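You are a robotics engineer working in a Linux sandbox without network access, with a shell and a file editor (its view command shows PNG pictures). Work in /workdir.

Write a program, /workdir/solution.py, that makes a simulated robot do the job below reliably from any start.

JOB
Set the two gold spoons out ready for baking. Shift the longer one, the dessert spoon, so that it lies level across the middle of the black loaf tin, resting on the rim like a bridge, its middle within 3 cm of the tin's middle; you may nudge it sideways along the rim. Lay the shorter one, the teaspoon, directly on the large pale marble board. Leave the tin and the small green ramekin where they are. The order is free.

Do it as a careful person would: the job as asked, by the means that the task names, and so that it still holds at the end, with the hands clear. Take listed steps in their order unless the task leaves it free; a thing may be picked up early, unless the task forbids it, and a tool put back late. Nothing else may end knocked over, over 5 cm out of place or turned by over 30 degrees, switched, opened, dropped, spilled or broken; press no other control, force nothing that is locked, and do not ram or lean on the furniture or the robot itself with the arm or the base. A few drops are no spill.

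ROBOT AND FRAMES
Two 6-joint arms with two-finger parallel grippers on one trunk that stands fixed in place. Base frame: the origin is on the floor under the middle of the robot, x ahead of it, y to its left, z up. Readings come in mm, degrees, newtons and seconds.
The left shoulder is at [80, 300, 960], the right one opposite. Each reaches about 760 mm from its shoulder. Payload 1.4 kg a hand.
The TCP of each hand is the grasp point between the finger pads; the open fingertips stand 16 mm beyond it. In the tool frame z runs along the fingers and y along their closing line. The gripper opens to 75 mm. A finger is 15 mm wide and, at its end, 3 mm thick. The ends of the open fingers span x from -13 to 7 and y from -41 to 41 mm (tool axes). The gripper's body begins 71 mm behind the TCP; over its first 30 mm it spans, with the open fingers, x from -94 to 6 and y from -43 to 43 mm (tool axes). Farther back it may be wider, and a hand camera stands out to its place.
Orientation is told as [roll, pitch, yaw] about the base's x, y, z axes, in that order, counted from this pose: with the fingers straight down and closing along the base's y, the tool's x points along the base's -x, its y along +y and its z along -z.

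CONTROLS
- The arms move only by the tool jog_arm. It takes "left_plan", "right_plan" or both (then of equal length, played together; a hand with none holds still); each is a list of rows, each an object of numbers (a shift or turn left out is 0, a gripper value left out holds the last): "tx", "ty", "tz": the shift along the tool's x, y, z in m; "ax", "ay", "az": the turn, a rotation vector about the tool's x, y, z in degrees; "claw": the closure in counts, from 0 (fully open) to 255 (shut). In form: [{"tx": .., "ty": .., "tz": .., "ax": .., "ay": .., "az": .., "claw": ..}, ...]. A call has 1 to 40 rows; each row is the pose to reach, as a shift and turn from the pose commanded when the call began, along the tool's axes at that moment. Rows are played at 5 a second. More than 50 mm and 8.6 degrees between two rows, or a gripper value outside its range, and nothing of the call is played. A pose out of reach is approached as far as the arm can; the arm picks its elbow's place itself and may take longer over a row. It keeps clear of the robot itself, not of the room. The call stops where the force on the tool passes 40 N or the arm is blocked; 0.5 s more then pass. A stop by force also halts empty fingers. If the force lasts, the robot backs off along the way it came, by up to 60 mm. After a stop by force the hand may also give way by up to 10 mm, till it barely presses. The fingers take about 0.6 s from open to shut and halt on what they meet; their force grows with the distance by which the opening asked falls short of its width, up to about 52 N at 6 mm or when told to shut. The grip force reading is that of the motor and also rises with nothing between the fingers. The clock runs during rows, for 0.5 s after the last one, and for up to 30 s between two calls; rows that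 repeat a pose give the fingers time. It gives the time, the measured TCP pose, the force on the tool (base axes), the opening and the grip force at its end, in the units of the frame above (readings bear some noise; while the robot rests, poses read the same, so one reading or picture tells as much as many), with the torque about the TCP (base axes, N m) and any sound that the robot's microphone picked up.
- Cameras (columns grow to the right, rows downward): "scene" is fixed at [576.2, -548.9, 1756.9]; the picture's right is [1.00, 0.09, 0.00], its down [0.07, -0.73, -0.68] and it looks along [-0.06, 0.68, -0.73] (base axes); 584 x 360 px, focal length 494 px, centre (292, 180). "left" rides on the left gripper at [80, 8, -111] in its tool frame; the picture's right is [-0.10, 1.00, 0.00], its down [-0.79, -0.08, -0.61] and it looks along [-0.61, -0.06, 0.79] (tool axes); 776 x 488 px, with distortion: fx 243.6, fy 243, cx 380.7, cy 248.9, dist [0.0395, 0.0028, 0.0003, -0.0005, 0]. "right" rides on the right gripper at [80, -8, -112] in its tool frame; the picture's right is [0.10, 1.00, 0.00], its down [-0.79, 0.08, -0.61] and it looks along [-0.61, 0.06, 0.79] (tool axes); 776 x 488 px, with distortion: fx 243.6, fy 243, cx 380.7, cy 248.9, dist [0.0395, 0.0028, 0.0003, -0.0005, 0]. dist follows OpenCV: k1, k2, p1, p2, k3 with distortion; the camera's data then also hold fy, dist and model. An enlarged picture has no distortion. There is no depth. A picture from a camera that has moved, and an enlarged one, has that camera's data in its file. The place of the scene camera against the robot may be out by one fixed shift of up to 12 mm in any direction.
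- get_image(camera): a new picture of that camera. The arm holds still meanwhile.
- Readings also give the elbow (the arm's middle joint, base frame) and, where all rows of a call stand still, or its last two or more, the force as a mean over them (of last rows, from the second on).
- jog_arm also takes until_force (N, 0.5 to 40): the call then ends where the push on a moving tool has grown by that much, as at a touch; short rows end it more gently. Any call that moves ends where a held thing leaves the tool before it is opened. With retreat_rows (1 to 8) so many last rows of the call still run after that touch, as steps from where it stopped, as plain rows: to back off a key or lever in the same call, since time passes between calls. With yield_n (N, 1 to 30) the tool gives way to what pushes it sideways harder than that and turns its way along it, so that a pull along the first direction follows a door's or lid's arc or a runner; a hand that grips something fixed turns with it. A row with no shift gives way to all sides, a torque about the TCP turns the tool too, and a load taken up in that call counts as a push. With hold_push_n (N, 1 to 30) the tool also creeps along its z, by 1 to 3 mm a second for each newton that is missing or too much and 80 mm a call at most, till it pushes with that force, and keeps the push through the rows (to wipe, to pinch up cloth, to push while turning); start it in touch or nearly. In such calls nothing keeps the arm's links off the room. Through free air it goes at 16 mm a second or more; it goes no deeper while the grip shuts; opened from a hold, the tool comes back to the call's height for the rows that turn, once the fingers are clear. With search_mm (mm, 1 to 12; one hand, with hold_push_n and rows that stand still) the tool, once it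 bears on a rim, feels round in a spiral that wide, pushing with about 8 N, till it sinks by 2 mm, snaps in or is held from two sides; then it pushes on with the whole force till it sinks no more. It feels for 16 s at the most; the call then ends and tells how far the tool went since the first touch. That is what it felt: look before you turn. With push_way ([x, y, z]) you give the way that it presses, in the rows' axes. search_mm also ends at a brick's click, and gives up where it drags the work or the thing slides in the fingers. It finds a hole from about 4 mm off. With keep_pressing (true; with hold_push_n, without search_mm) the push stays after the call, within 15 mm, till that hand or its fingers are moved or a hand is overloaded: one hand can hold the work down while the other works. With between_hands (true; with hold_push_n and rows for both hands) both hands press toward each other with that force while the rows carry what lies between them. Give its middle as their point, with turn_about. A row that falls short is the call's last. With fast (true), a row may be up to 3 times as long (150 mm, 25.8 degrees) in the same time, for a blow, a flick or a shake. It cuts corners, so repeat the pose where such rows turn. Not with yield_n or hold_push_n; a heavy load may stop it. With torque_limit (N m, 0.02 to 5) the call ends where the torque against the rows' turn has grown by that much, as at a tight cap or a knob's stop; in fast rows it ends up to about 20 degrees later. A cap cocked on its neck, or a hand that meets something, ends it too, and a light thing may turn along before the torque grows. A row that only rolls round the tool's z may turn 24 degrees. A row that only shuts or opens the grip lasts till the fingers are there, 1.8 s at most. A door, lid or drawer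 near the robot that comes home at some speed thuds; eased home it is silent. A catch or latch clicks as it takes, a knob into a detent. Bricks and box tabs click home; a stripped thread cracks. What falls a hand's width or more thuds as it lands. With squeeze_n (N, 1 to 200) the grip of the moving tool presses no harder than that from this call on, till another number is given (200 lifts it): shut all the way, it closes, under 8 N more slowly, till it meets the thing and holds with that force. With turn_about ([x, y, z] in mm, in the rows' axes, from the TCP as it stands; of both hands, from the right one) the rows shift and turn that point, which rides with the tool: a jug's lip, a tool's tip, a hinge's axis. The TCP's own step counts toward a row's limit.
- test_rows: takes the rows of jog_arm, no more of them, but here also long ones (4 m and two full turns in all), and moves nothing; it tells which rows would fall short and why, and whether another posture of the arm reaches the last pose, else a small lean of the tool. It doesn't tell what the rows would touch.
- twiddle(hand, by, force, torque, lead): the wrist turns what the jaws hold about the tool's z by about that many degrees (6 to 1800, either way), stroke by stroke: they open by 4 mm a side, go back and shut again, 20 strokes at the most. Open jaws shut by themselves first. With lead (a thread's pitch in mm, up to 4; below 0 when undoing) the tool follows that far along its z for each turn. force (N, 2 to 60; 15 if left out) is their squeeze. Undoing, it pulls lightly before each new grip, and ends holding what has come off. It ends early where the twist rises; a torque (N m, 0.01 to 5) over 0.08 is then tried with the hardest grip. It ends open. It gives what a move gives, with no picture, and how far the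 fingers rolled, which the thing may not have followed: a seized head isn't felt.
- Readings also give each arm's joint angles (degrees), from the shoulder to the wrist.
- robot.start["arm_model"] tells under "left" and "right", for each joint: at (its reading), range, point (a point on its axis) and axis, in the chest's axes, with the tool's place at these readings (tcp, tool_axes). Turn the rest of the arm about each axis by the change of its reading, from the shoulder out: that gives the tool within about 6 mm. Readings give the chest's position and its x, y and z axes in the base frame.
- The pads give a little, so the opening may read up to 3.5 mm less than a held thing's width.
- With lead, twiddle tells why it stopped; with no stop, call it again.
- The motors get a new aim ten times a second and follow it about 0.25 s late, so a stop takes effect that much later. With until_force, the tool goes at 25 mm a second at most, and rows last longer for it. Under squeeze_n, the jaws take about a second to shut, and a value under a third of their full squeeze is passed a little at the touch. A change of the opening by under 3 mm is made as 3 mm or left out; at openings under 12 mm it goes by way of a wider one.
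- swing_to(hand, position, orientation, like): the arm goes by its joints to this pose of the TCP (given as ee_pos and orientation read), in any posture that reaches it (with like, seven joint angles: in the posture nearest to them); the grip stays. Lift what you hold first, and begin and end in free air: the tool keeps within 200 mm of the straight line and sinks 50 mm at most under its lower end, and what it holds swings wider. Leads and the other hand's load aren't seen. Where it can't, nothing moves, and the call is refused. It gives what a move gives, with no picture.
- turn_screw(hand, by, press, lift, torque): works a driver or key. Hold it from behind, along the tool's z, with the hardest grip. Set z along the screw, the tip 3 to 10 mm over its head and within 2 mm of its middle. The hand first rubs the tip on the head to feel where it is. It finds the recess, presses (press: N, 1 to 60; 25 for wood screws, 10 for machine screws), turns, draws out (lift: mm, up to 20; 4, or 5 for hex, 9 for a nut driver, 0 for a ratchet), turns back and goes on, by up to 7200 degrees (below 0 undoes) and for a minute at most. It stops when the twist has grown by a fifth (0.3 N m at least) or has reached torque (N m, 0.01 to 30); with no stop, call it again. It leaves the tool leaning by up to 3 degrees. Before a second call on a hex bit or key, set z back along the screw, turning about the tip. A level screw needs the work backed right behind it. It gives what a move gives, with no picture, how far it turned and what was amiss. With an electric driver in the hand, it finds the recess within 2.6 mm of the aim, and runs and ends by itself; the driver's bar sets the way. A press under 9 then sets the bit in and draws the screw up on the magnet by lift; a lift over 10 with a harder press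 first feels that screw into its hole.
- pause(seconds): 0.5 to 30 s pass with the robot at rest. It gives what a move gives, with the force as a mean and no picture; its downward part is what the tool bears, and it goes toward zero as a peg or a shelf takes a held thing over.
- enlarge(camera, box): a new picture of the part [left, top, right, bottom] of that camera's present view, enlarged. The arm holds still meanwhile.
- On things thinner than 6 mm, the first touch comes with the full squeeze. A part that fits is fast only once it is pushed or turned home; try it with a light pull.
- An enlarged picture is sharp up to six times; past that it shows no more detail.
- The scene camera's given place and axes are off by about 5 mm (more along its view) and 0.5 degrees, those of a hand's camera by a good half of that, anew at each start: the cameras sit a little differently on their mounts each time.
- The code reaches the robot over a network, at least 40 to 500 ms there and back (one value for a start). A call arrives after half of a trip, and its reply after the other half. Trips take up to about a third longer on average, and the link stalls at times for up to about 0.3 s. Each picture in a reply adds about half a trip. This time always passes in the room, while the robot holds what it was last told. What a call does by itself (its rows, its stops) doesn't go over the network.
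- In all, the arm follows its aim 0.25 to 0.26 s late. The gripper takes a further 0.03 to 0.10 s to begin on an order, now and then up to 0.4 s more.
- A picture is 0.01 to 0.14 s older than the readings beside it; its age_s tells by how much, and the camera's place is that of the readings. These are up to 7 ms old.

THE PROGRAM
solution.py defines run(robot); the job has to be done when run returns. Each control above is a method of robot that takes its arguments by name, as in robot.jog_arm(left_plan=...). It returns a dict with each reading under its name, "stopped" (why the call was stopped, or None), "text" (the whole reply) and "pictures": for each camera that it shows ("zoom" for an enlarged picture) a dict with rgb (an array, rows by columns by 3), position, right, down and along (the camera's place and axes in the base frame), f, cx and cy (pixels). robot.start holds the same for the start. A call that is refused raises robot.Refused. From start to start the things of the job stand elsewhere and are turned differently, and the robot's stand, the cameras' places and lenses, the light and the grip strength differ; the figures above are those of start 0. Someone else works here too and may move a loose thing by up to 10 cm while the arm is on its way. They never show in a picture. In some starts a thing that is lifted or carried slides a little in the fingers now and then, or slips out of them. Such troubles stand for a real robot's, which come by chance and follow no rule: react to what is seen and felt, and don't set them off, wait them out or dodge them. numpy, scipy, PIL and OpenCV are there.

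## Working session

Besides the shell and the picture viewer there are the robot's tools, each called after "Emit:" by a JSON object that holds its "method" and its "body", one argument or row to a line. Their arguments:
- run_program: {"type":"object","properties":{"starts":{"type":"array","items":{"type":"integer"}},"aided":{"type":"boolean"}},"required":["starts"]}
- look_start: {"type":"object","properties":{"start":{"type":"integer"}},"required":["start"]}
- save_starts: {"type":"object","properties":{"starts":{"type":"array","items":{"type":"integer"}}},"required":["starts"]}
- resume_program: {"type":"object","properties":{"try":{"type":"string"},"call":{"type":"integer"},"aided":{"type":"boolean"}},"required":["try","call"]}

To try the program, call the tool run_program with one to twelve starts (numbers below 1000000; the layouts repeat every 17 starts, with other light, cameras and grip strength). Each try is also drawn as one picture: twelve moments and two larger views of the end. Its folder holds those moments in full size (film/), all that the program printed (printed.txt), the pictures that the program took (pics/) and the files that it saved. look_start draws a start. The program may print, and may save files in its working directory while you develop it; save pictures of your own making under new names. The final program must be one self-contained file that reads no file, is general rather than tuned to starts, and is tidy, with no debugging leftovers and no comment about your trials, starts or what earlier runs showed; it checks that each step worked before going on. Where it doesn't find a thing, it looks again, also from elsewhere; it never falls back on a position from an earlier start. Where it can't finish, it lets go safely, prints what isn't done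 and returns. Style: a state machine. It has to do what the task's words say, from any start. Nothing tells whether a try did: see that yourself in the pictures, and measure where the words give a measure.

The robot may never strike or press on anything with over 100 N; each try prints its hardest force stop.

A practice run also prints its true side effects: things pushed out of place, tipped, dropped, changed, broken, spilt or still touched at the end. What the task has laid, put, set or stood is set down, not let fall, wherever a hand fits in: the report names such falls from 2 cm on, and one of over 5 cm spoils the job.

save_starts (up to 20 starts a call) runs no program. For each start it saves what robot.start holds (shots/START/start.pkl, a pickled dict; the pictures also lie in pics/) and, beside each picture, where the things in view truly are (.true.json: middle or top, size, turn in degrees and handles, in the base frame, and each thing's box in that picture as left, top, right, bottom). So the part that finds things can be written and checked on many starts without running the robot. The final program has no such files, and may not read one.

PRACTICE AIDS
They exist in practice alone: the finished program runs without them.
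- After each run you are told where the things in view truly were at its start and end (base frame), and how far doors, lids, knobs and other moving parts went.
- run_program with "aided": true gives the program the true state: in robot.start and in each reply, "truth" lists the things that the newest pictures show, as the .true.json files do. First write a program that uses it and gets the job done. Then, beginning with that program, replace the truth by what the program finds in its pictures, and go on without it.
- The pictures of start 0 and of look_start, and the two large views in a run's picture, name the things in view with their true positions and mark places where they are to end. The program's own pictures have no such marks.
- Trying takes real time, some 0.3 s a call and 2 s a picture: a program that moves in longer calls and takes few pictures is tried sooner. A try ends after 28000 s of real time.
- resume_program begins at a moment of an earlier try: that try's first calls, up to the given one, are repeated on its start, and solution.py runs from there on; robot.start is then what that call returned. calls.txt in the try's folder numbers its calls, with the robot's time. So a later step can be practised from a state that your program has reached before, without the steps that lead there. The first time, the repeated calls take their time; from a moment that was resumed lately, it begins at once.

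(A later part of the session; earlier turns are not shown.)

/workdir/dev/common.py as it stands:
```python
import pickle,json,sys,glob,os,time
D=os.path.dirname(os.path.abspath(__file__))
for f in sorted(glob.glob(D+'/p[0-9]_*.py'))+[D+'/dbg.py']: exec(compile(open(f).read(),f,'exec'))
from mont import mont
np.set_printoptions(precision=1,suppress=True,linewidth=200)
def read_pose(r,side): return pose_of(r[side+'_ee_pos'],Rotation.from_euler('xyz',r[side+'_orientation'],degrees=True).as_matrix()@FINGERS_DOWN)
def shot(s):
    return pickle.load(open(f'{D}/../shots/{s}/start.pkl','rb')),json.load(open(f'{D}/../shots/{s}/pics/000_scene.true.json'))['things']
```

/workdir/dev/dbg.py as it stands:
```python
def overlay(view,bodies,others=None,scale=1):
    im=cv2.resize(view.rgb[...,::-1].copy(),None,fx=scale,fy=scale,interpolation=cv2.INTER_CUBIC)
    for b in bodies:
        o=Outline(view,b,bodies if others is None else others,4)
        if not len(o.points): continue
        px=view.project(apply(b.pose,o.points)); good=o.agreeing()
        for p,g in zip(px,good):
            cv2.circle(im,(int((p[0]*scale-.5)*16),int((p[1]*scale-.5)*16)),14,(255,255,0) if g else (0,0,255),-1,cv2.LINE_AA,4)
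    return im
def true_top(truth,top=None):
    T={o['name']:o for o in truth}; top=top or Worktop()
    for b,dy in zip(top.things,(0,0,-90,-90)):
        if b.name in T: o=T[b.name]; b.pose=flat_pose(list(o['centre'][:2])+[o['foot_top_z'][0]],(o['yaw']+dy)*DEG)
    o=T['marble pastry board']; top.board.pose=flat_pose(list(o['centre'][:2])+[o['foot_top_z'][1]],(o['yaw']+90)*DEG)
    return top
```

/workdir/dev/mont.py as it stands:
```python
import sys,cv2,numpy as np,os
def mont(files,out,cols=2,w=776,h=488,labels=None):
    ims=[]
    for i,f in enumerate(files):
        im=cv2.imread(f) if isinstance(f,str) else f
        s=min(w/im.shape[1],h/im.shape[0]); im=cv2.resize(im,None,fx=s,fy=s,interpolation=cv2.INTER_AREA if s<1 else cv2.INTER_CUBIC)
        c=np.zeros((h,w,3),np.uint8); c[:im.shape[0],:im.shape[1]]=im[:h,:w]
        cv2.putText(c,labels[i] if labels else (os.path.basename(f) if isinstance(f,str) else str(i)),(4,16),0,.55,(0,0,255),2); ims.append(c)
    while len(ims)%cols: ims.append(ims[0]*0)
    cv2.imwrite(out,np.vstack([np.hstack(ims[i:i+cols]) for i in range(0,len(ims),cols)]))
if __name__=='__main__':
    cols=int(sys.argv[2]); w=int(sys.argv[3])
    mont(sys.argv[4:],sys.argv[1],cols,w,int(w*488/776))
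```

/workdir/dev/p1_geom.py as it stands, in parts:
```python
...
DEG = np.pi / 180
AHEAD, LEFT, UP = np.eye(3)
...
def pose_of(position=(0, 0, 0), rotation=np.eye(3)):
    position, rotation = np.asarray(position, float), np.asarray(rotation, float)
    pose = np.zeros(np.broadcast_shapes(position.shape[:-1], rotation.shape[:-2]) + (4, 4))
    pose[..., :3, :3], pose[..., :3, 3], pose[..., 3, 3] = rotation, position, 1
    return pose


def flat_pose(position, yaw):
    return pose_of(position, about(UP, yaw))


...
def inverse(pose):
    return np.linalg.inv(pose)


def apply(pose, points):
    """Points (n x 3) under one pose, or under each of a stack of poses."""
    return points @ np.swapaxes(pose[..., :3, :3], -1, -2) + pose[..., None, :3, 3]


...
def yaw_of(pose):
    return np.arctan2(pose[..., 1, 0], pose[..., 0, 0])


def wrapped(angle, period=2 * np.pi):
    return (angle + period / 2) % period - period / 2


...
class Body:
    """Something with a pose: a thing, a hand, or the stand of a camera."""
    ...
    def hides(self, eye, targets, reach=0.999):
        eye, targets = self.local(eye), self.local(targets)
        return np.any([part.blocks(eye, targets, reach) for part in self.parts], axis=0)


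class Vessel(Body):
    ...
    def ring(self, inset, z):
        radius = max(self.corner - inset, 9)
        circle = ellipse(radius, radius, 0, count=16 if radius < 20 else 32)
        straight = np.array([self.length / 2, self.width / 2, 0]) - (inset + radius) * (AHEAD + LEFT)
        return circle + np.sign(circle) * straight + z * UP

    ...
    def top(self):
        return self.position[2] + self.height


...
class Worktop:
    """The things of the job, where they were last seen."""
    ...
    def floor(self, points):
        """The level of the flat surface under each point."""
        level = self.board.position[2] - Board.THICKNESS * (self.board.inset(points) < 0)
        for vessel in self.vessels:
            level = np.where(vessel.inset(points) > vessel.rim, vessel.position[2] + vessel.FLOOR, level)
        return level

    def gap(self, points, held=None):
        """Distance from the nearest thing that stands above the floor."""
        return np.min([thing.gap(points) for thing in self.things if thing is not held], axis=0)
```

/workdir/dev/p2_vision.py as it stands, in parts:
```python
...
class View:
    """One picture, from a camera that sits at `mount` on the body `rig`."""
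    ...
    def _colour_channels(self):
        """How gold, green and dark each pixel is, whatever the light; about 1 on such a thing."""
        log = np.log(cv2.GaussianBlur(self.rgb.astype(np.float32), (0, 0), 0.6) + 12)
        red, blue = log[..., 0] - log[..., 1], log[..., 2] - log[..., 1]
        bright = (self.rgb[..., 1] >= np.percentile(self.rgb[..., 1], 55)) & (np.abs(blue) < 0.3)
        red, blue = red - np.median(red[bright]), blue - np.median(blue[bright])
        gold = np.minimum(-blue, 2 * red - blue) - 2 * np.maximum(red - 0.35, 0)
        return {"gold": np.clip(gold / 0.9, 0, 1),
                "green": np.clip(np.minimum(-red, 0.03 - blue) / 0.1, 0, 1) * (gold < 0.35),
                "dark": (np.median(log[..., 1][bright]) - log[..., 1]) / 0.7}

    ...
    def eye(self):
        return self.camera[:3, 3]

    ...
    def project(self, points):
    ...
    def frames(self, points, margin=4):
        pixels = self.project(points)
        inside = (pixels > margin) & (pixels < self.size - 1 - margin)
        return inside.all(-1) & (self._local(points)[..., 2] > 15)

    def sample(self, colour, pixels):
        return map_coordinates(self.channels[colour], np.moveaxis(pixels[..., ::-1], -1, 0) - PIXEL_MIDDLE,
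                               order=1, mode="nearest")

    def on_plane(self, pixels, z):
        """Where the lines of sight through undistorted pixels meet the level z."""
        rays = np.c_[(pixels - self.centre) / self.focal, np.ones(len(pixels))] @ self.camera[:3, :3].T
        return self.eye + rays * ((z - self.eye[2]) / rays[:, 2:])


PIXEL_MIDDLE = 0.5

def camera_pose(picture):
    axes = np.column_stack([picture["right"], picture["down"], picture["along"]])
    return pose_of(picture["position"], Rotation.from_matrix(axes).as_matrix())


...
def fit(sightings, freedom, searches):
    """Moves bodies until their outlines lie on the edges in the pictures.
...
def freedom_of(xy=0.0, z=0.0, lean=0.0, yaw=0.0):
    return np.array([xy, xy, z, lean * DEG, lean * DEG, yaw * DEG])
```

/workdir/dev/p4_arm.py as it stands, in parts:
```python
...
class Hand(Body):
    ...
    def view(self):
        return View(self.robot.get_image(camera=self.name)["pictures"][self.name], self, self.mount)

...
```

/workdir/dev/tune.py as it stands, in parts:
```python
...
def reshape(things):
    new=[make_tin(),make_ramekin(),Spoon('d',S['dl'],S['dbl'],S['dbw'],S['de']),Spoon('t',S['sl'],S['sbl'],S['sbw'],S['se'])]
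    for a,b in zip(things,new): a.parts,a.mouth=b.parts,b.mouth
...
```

View /tmp/all.png

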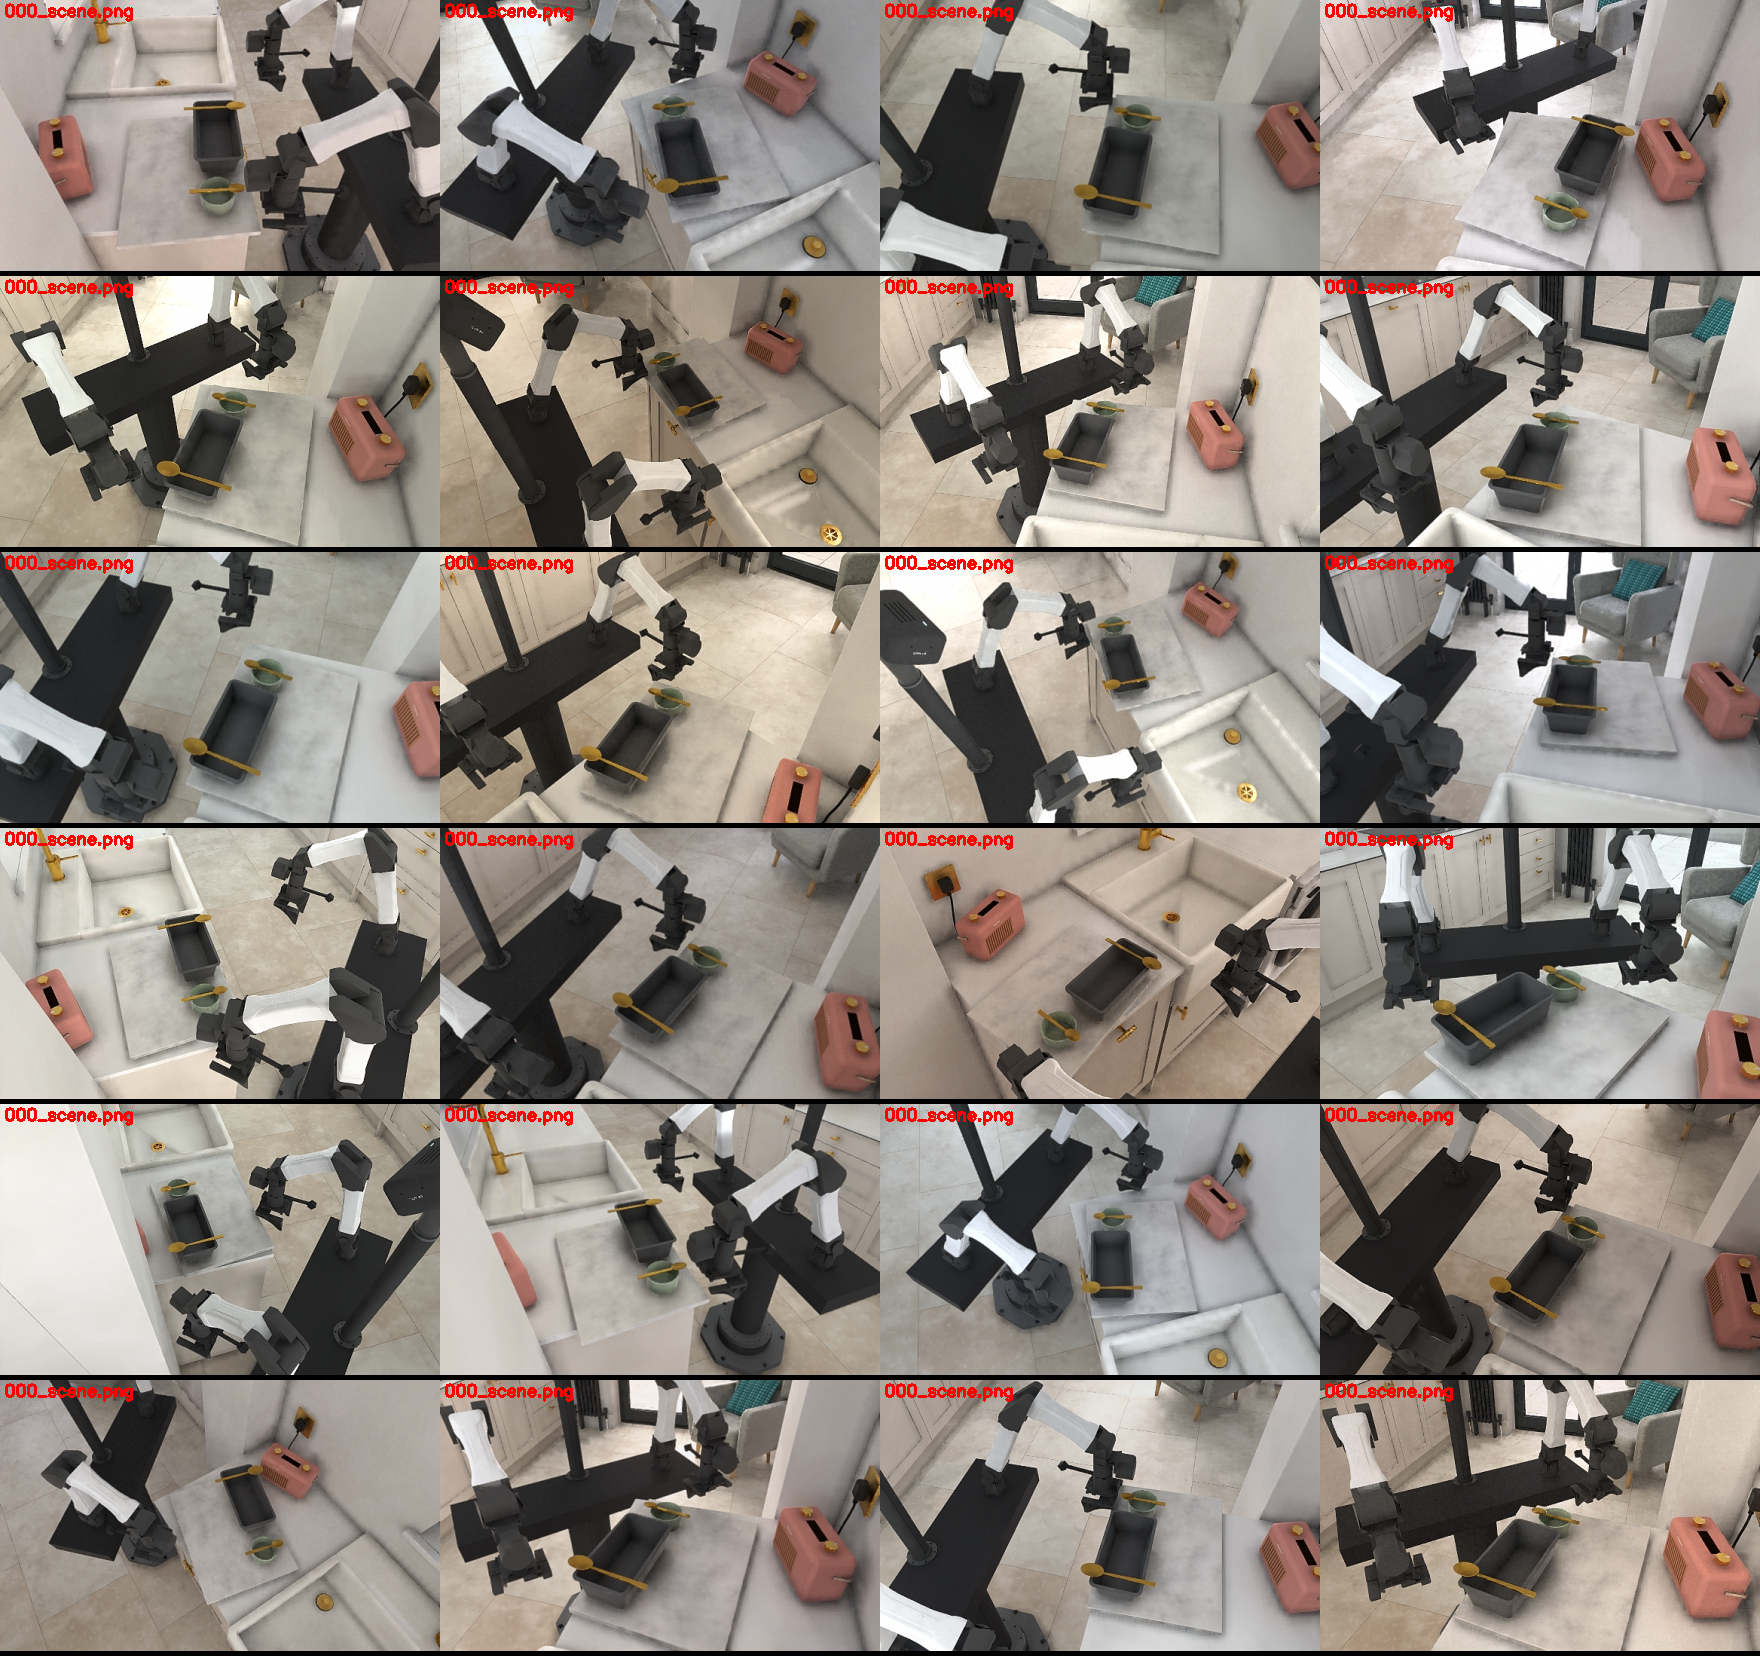

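```bash
cd /workdir/dev && cat > t.py <<'E'
from common import *
ims=[]
for s in (0,3,5,8,9,12,20,27,31,33,37,22):
    st,tr=shot(s); p=st['pictures']['scene']; top=true_top(tr)
    v=View(p,Body('c',pose=camera_pose(p)),pose_of())
    x,y=np.meshgrid(np.arange(-290,290,1.33),np.arange(235,-235,-1.33)); P=apply(top.board.pose,np.stack([x,y,0*x],-1).reshape(-1,3)).reshape(x.shape+(3,))
    g=v.sample('dark',v.project(P)); m=np.median(g)
    im=np.clip(140-(g-m)*260,0,255).astype(np.uint8); ims.append(cv2.cvtColor(im,cv2.COLOR_GRAY2BGR))
mont(ims,'/tmp/all.png',4,436,354,[str(s) for s in (0,3,5,8,9,12,20,27,31,33,37,22)])
E
python3 t.py
```

```text
(no output)
```

View /tmp/all.png

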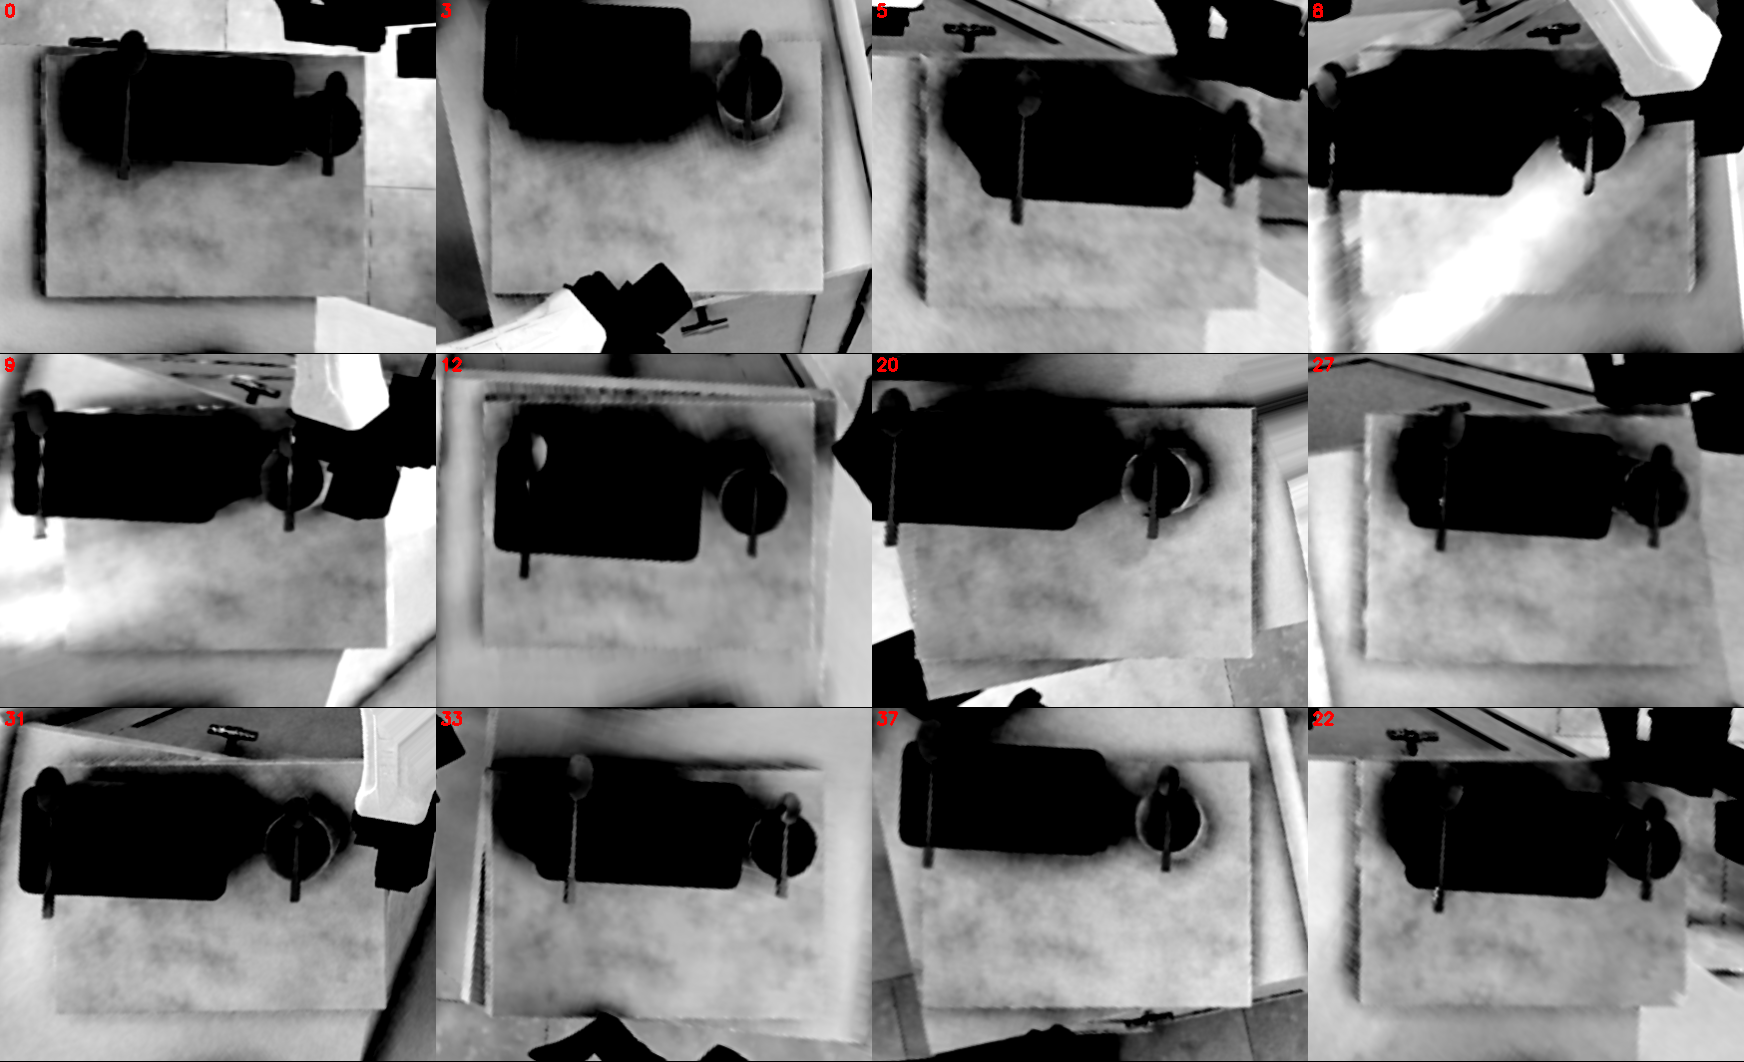

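```bash
cd /workdir/dev && python3 - <<'E'
import re
s=open('p1_geom.py').read()
s=s.replace('''    def gap(self, points, held=None):
        """Distance from the nearest thing''','''    def surface(self, points):
        """The level of the floor, wall or rim under each point."""
        level = self.floor(points)
        for vessel in self.vessels:
            inset = vessel.inset(points)
            wall = vessel.top - vessel.height * np.maximum(inset - vessel.rim, 0) / vessel.taper
            level = np.where(inset > 0, np.maximum(level, wall), level)
        return level

    def gap(self, points, held=None):
        """Distance from the nearest thing''')
open('p1_geom.py','w').write(s)
s=open('p2_vision.py').read()
a=s.index('    def on_plane'); b=s.index('def camera_pose')
s=s[:a].rstrip()+'\n\n\n'+s[b:]
s=s.replace('''        return map_coordinates(self.channels[colour], np.moveaxis(pixels[..., ::-1], -1, 0) - PIXEL_MIDDLE,
                               order=1, mode="nearest")''','''        indices = np.moveaxis(pixels[..., ::-1], -1, 0) - 0.5
        return map_coordinates(self.channels[colour], indices, order=1, mode="nearest")

    def colour_at(self, colour, points):
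        return self.sample(colour, self.project(points)) * self.frames(points, 0)''')
s=s.replace('''        return {"gold": np.clip(gold / 0.9, 0, 1),
                "green": np.clip(np.minimum(-red, 0.03 - blue) / 0.1, 0, 1) * (gold < 0.35),
                "dark": (np.median(log[..., 1][bright]) - log[..., 1]) / 0.7}''','''        dark = (np.median(log[..., 1][bright]) - log[..., 1]) / 0.7
        return {"gold": np.clip(gold / 0.9, 0, 1),
                "green": np.clip(np.minimum(-red, 0.03 - blue) / 0.1, 0, 1) * (gold < 0.35),
                "dark": dark,
                "black": np.clip(dark - 0.3, 0, 1) * np.clip(3 - 10 * red, 0, 1)}''')
open('p2_vision.py','w').write(s)
E
cat > p3_search.py <<'E'

# ----------------------------------------------------------------------------- search

WORKSPACE_MIDDLE = np.array([620.0, 0.0, 925.0])  # Before the robot, at the height of a kitchen worktop.
WORKSPACE_HALF_SIZE = (380, 520)


def grid(half_size, cell):
    """Level points around the origin; the first index runs along x."""
    x, y = np.meshgrid(*(np.arange(-(half // cell), half // cell + 1) * cell for half in half_size), indexing="ij")
    return np.stack([x, y, 0 * x], -1)


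def along_sight(view, points, z):
    """Where the lines of sight through the points meet the level z."""
    return view.eye + (points - view.eye) * np.expand_dims((z - view.eye[2]) / (points[..., 2] - view.eye[2]), -1)


def likely_poses(view, body, middle, half_size, yaws, count):
    """The upright poses at the level of `middle` in which the body's silhouette best covers its colour."""
    cell = max(body.length / 60, 2)
    places = middle + grid(half_size, cell)
    image = view.colour_at("black" if body.colour == "dark" else body.colour, places + body.height * UP)
    reach = int((body.length / 2 + body.height + 15) / cell)
    scores = []
    for yaw in yaws:
        mask = np.zeros((2 * reach + 1, 2 * reach + 1), np.uint8)
        for part in body.parts:
            seen = along_sight(view, apply(flat_pose(middle, yaw), part.points), middle[2] + body.height)
            corners = np.rint((seen - middle)[:, 1::-1] / cell + reach).astype(np.int32)
            cv2.fillConvexPoly(mask, cv2.convexHull(corners), 1)
        halo = cv2.dilate(mask, np.ones((9, 9))) - mask
        scores.append(cv2.filter2D(image, -1, mask / mask.sum() - halo / halo.sum(), borderType=cv2.BORDER_CONSTANT))
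    best, best_yaw = np.max(scores, 0), np.argmax(scores, 0)
    peaks = np.argwhere((best == maximum_filter(best, 15)) & (best > 0.1))
    peaks = sorted(map(tuple, peaks), key=lambda peak: -best[peak])[:count]
    return [flat_pose(places[peak], yaws[best_yaw[peak]]) for peak in peaks]


def best_fit(body, trials, views, others, searches):
    """Fits the body from each (pose, freedom), leaves it in the best, and returns how well that agrees."""
    best, best_pose = 0.0, body.pose
    for body.pose, freedom in trials:
        shares, counts = np.transpose(fit([(view, body, others) for view in views], {body: freedom}, searches))
        share = shares @ counts / (counts.sum() + 10)
        if share > best:
            best, best_pose = share, body.pose
    body.pose = best_pose
    return best


def find_vessel(view, vessel, others):
    yaws = np.arange(0, 180, 6) * DEG if vessel.length > vessel.width else [0.0]
    poses = likely_poses(view, vessel, WORKSPACE_MIDDLE, WORKSPACE_HALF_SIZE, yaws, 3)
    freedom = freedom_of(xy=15, yaw=6 if len(yaws) > 1 else 0)
    return best_fit(vessel, [(pose, freedom) for pose in poses], [view], others, (8, 5, 3, 3))


def find_board(view, worktop, others):
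    """Finds the rectangle under the vessels that has straight edges all round and none just inside."""
    board, cell = worktop.board, 2.0
    middle = np.mean([vessel.position for vessel in worktop.vessels], axis=0)
    local = grid((480, 480), cell)
    points = (middle + local).reshape(-1, 3)
    shown = view.frames(points)
    coarse = (middle + local[::3, ::3]).reshape(-1, 3)
    hidden = np.any([body.hides(view.eye, coarse) for body in others], axis=0).reshape(local[::3, ::3].shape[:2])
    hidden = cv2.resize(maximum_filter(hidden, 3).astype(np.float32), local.shape[:2])
    shown = (shown.reshape(hidden.shape) & (hidden < 0.5)).astype(np.float32)
    shade = cv2.GaussianBlur(view.colour_at("dark", middle + local), (0, 0), 0.7)
    half = (np.array([board.length, board.width]) / 2 / cell).astype(int)
    best = -np.inf
    for yaw in np.arange(0, 180, 1.0) * DEG:
        matrix = cv2.getRotationMatrix2D(((len(local) - 1) / 2,) * 2, yaw / DEG, 1)
        turned, valid = (cv2.warpAffine(image, matrix, image.shape, flags=cv2.INTER_LINEAR | cv2.WARP_INVERSE_MAP) for image in (shade, shown))
        score = 0
        for axis in (0, 1):
            step = uniform_filter1d(np.gradient(turned, axis=axis) * valid, 21, 1 - axis)
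            step = np.abs(step - uniform_filter1d(step, 9, axis))
            line = uniform_filter1d(np.minimum(step / 0.012, 1), 2 * half[1 - axis], 1 - axis)
            for sign in (-1, 1):
                inside = np.roll(maximum_filter1d(line, 9, axis), -sign * (half[axis] - 8), axis)
                score = score + np.roll(line, -sign * half[axis], axis) - 0.7 * inside
        frame = flat_pose(middle, yaw)
        for vessel in worktop.vessels:
            foot = apply(inverse(frame) @ vessel.pose, vessel.ring(vessel.width / 4, 0))[:, :2]
            allowed = (local[..., :2] > foot.max(0) - half * cell) & (local[..., :2] < foot.min(0) + half * cell)
            score = np.where(allowed.all(-1), score, -np.inf)
        peak = np.unravel_index(score.argmax(), score.shape)
        if score[peak] > best:
            best, board.pose = score[peak], frame @ pose_of(local[peak])
    return best / 4
E
sed -i 's/from scipy.ndimage import .*/from scipy.ndimage import gaussian_filter1d, map_coordinates, maximum_filter, maximum_filter1d, uniform_filter1d/' p1_geom.py
cat > s1.py <<'E'
from common import *
for s in range(int(sys.argv[1]),77,int(sys.argv[2])):
    st,tr=shot(s); p=st['pictures']['scene']; T=true_top(tr); w=Worktop()
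    v=View(p,Body('c',pose=camera_pose(p)),pose_of()); t=time.time()
    a=find_vessel(v,w.tin,[]); b=find_vessel(v,w.ramekin,[w.tin])
    print(s,f'tin {a:.2f}',(w.tin.position-T.tin.position)[:2],round(wrapped(yaw_of(w.tin.pose)-yaw_of(T.tin.pose),np.pi)/DEG,1),f'ram {b:.2f}',(w.ramekin.position-T.ramekin.position-w.tin.position+T.tin.position)[:2],f'{time.time()-t:.1f}s')
E
python3 s1.py 0 1
```

```text
0 tin 0.62 [  2.3 -18.8] -1.0 ram 0.69 [-1.4 -0.5] 0.4s
1 tin 0.85 [-4.3  4.2] 0.3 ram 0.73 [-2.2  1.8] 0.4s
2 tin 0.70 [ 1.  -2.1] 0.5 ram 0.71 [-1.5  2.3] 0.4s
3 tin 0.80 [11.4  8. ] 0.7 ram 0.73 [ 3.5 -2.4] 0.4s
4 tin 0.60 [-8.6  9.5] 0.1 ram 0.73 [-2.2  3.6] 0.3s
5 tin 0.82 [9.3 4.4] 0.1 ram 0.56 [1.5 4. ] 0.3s
6 tin 0.86 [  4.9 -10. ] -0.3 ram 0.67 [ 1.6 -4.6] 0.3s
7 tin 0.74 [15.5 -3.5] -0.7 ram 0.63 [ 4.6 -7.1] 0.3s
8 tin 0.80 [-4.7 -4.4] 0.6 ram 0.68 [-1.8 -0.3] 0.3s
9 tin 0.78 [-2.4  8.9] 0.4 ram 0.62 [-1.1 -6.8] 0.3s
10 tin 0.77 [6.9 6.1] 0.3 ram 0.61 [2.1 2.9] 0.3s
11 tin 0.80 [19.4 -6.7] 1.3 ram 0.74 [-2.3 -2.5] 0.3s
12 tin 0.82 [ 2.5 -8.8] -0.4 ram 0.70 [-2.5  0.8] 0.3s
13 tin 0.77 [-15.1  -1.2] -0.1 ram 0.64 [-1.1 -2. ] 0.3s
14 tin 0.75 [-10.5  -9.2] 0.6 ram 0.65 [ 0.5 -3.8] 0.3s
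15 tin 0.30 [-217.3 -201.3] 65.3 ram 0.72 [200.4 195.8] 0.3s
16 tin 0.84 [-2.7  3.3] 0.1 ram 0.75 [-0.2 -0.5] 0.3s
17 tin 0.71 [-1.5  0.7] 0.3 ram 0.76 [-2.4 -1. ] 0.3s
18 tin 0.80 [-12.3  -3.7] 0.1 ram 0.67 [-2.8 -0.4] 0.3s
19 tin 0.73 [ -7.7 -13.5] 0.2 ram 0.71 [-0.2 -7.6] 0.3s
20 tin 0.71 [-8.9  8.1] -0.7 ram 0.68 [ 0.7 -3.6] 0.3s
21 tin 0.66 [ 1.1 -0.7] 3.3 ram 0.73 [-3.2  3.4] 0.4s
22 tin 0.82 [ 0.5 -0.7] -0.2 ram 0.62 [-2.4  0.8] 0.3s
23 tin 0.77 [-7.  -3.3] 0.1 ram 0.70 [-0.3  0.8] 0.3s
24 tin 0.82 [-7.5 -2.6] 0.1 ram 0.61 [-0.4 -0.3] 0.3s
25 tin 0.82 [12.3  1.7] 0.2 ram 0.74 [ 0.6 -4.4] 0.3s
26 tin 0.81 [ 6.  -2.3] 0.7 ram 0.69 [ 0.2 -0.5] 0.3s
27 tin 0.76 [13.3  9.2] 0.2 ram 0.66 [2.6 3.5] 0.3s
28 tin 0.67 [ 1.5 -3.4] 1.7 ram 0.60 [  1.4 -45.5] 0.3s
29 tin 0.76 [11.9 -0.3] -0.1 ram 0.70 [ 0.5 -1.6] 0.4s
30 tin 0.81 [0.7 8.3] -0.5 ram 0.75 [ 3.5 -3.8] 0.5s
31 tin 0.83 [4.7 1.5] 0.7 ram 0.75 [-1.1 -0.6] 0.5s
32 tin 0.70 [-5.7  7.8] -1.4 ram 0.68 [-1.9 -1.8] 0.5s
33 tin 0.68 [-2.9 -9.2] 0.2 ram 0.62 [ 2.7 -5.9] 0.5s
34 tin 0.80 [-10.5 -18.7] -0.2 ram 0.69 [-0.5  0.6] 0.5s
35 tin 0.78 [1.  3.1] -0.6 ram 0.72 [-0.3  0. ] 0.5s
36 tin 0.78 [-8.2  2.8] 0.2 ram 0.70 [-0.8  1.9] 0.5s
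37 tin 0.84 [-3.3  5.2] 0.2 ram 0.69 [-0.3  1.1] 0.4s
38 tin 0.62 [-3.6 -2.3] 5.7 ram 0.62 [-6.1 -7. ] 0.3s
39 tin 0.70 [21.2 -1. ] -0.3 ram 0.71 [-0.4  3.1] 0.3s
40 tin 0.67 [15.1 11.3] 2.0 ram 0.65 [ 1.1 -5.2] 0.3s
41 tin 0.80 [-13.5   3. ] -0.1 ram 0.69 [-2.3 -3.3] 0.3s
42 tin 0.85 [11.5  3.1] 0.6 ram 0.71 [-1.   0.7] 0.3s
43 tin 0.87 [11.1  1.8] -1.2 ram 0.65 [ 0.9 -2.6] 0.3s
44 tin 0.60 [ 1.8 -3.5] 0.6 ram 0.74 [-0.2  0.9] 0.3s
45 tin 0.80 [ -7.6 -23. ] 1.2 ram 0.74 [-1.7  3.5] 0.5s
46 tin 0.76 [ 0.6 16.3] -0.6 ram 0.71 [ 3.2 -6.8] 0.5s
47 tin 0.82 [ 10.6 -13.3] 0.6 ram 0.72 [-1. -3.] 0.5s
48 tin 0.72 [ 8.8 -3.4] 1.1 ram 0.73 [-1.2 -2.2] 0.5s
49 tin 0.85 [-0.6  2. ] 1.3 ram 0.73 [-3.1 -1.6] 0.5s
50 tin 0.74 [13.5 11.8] 0.5 ram 0.76 [ 1.8 -0.3] 0.5s
51 tin 0.82 [-6.8 -6.1] -0.2 ram 0.69 [0.5 1.1] 0.5s
52 tin 0.65 [-11.5   9.3] 2.7 ram 0.71 [-5.5 -1.3] 0.3s
53 tin 0.68 [1.9 1.3] 0.4 ram 0.68 [0.1 6.4] 0.3s
54 tin 0.80 [10.1 12.4] 0.2 ram 0.72 [-0.7 -0.3] 0.3s
55 tin 0.33 [-207.   379.5] 42.2 ram 0.74 [ 202.8 -387.1] 0.3s
56 tin 0.31 [-168.1  367.1] 43.1 ram 0.60 [ 169.4 -375. ] 0.4s
57 tin 0.62 [10.6  7.5] -0.2 ram 0.71 [0.8 0.7] 0.4s
58 tin 0.80 [  8.2 -13.3] -0.6 ram 0.69 [-1.   2.4] 0.3s
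59 tin 0.81 [-8.6  4.7] -0.4 ram 0.71 [-0.3 -2.9] 0.3s
60 tin 0.76 [-0.3  3.3] 0.4 ram 0.55 [ 0.7 -0.8] 0.4s
61 tin 0.83 [-16.8  12. ] -0.6 ram 0.73 [ 1.9 -3.5] 0.3s
62 tin 0.70 [ 6.3 -1.8] 0.3 ram 0.71 [-0.4  5.2] 0.3s
63 tin 0.83 [-5.2 -4.5] -1.6 ram 0.78 [ 2.2 -0.5] 0.3s
64 tin 0.79 [-4.1 -9.7] -0.1 ram 0.63 [ -2.6 -47.8] 0.3s
65 tin 0.81 [-12.1  -3.9] 0.6 ram 0.69 [-1.7 -1. ] 0.3s
66 tin 0.75 [ 9.7 -0.2] 1.1 ram 0.76 [-0.6 -0.7] 0.3s
67 tin 0.77 [3.2 6.4] 0.6 ram 0.77 [ 3.6 -1.5] 0.5s
68 tin 0.82 [ 7.9 -4.1] -0.6 ram 0.64 [ 1.4 -4.2] 0.5s
69 tin 0.69 [-3.5  5.3] 0.1 ram 0.67 [-0.9  2.1] 0.3s
70 tin 0.77 [-12.2  -3.4] -1.5 ram 0.68 [3.  1.6] 0.3s
71 tin 0.85 [-3.9 13.8] -0.1 ram 0.66 [-1.6 -0.1] 0.3s
72 tin 0.63 [ 8.7 -4.8] 4.4 ram 0.72 [-3.7 -2.8] 0.3s
73 tin 0.74 [ 13.2 -18.3] 0.4 ram 0.64 [-0.8  2.7] 0.3s
74 tin 0.53 [10.5 10.1] 5.7 ram 0.66 [-4.8 -4.8] 0.3s
75 tin 0.84 [9.  3.4] -0.6 ram 0.67 [-1.3 -3.7] 0.3s
76 tin 0.77 [10.5  7.4] -0.2 ram 0.74 [0.4 0.8] 0.3s
```

```bash
cd /workdir/dev && cat > t.py <<'E'
from common import *
ims=[];S=(15,55,56,74,38,28,64,72)
for s in S:
    st,tr=shot(s); p=st['pictures']['scene']; T=true_top(tr); w=Worktop()
    v=View(p,Body('c',pose=camera_pose(p)),pose_of())
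    a=find_vessel(v,w.tin,[]); b=find_vessel(v,w.ramekin,[w.tin])
    im=overlay(v,w.vessels,scale=2); c=(v.project((T.tin.position*2+T.ramekin.position)/3+40*UP)*2).astype(int)
    x0,y0=np.clip(c-[220,180],0,[1168-440,720-360])
    ims.append(im[y0:y0+360,x0:x0+440])
    ch=np.stack([v.channels[k] for k in('black','green','gold')],-1); ims.append(cv2.resize((ch*255).astype(np.uint8),None,fx=2,fy=2)[y0:y0+360,x0:x0+440])
mont(ims,'/tmp/all.png',4,440,360,[str(s) for s in S for _ in (0,1)])
E
python3 t.py
```

```text
(no output)
```

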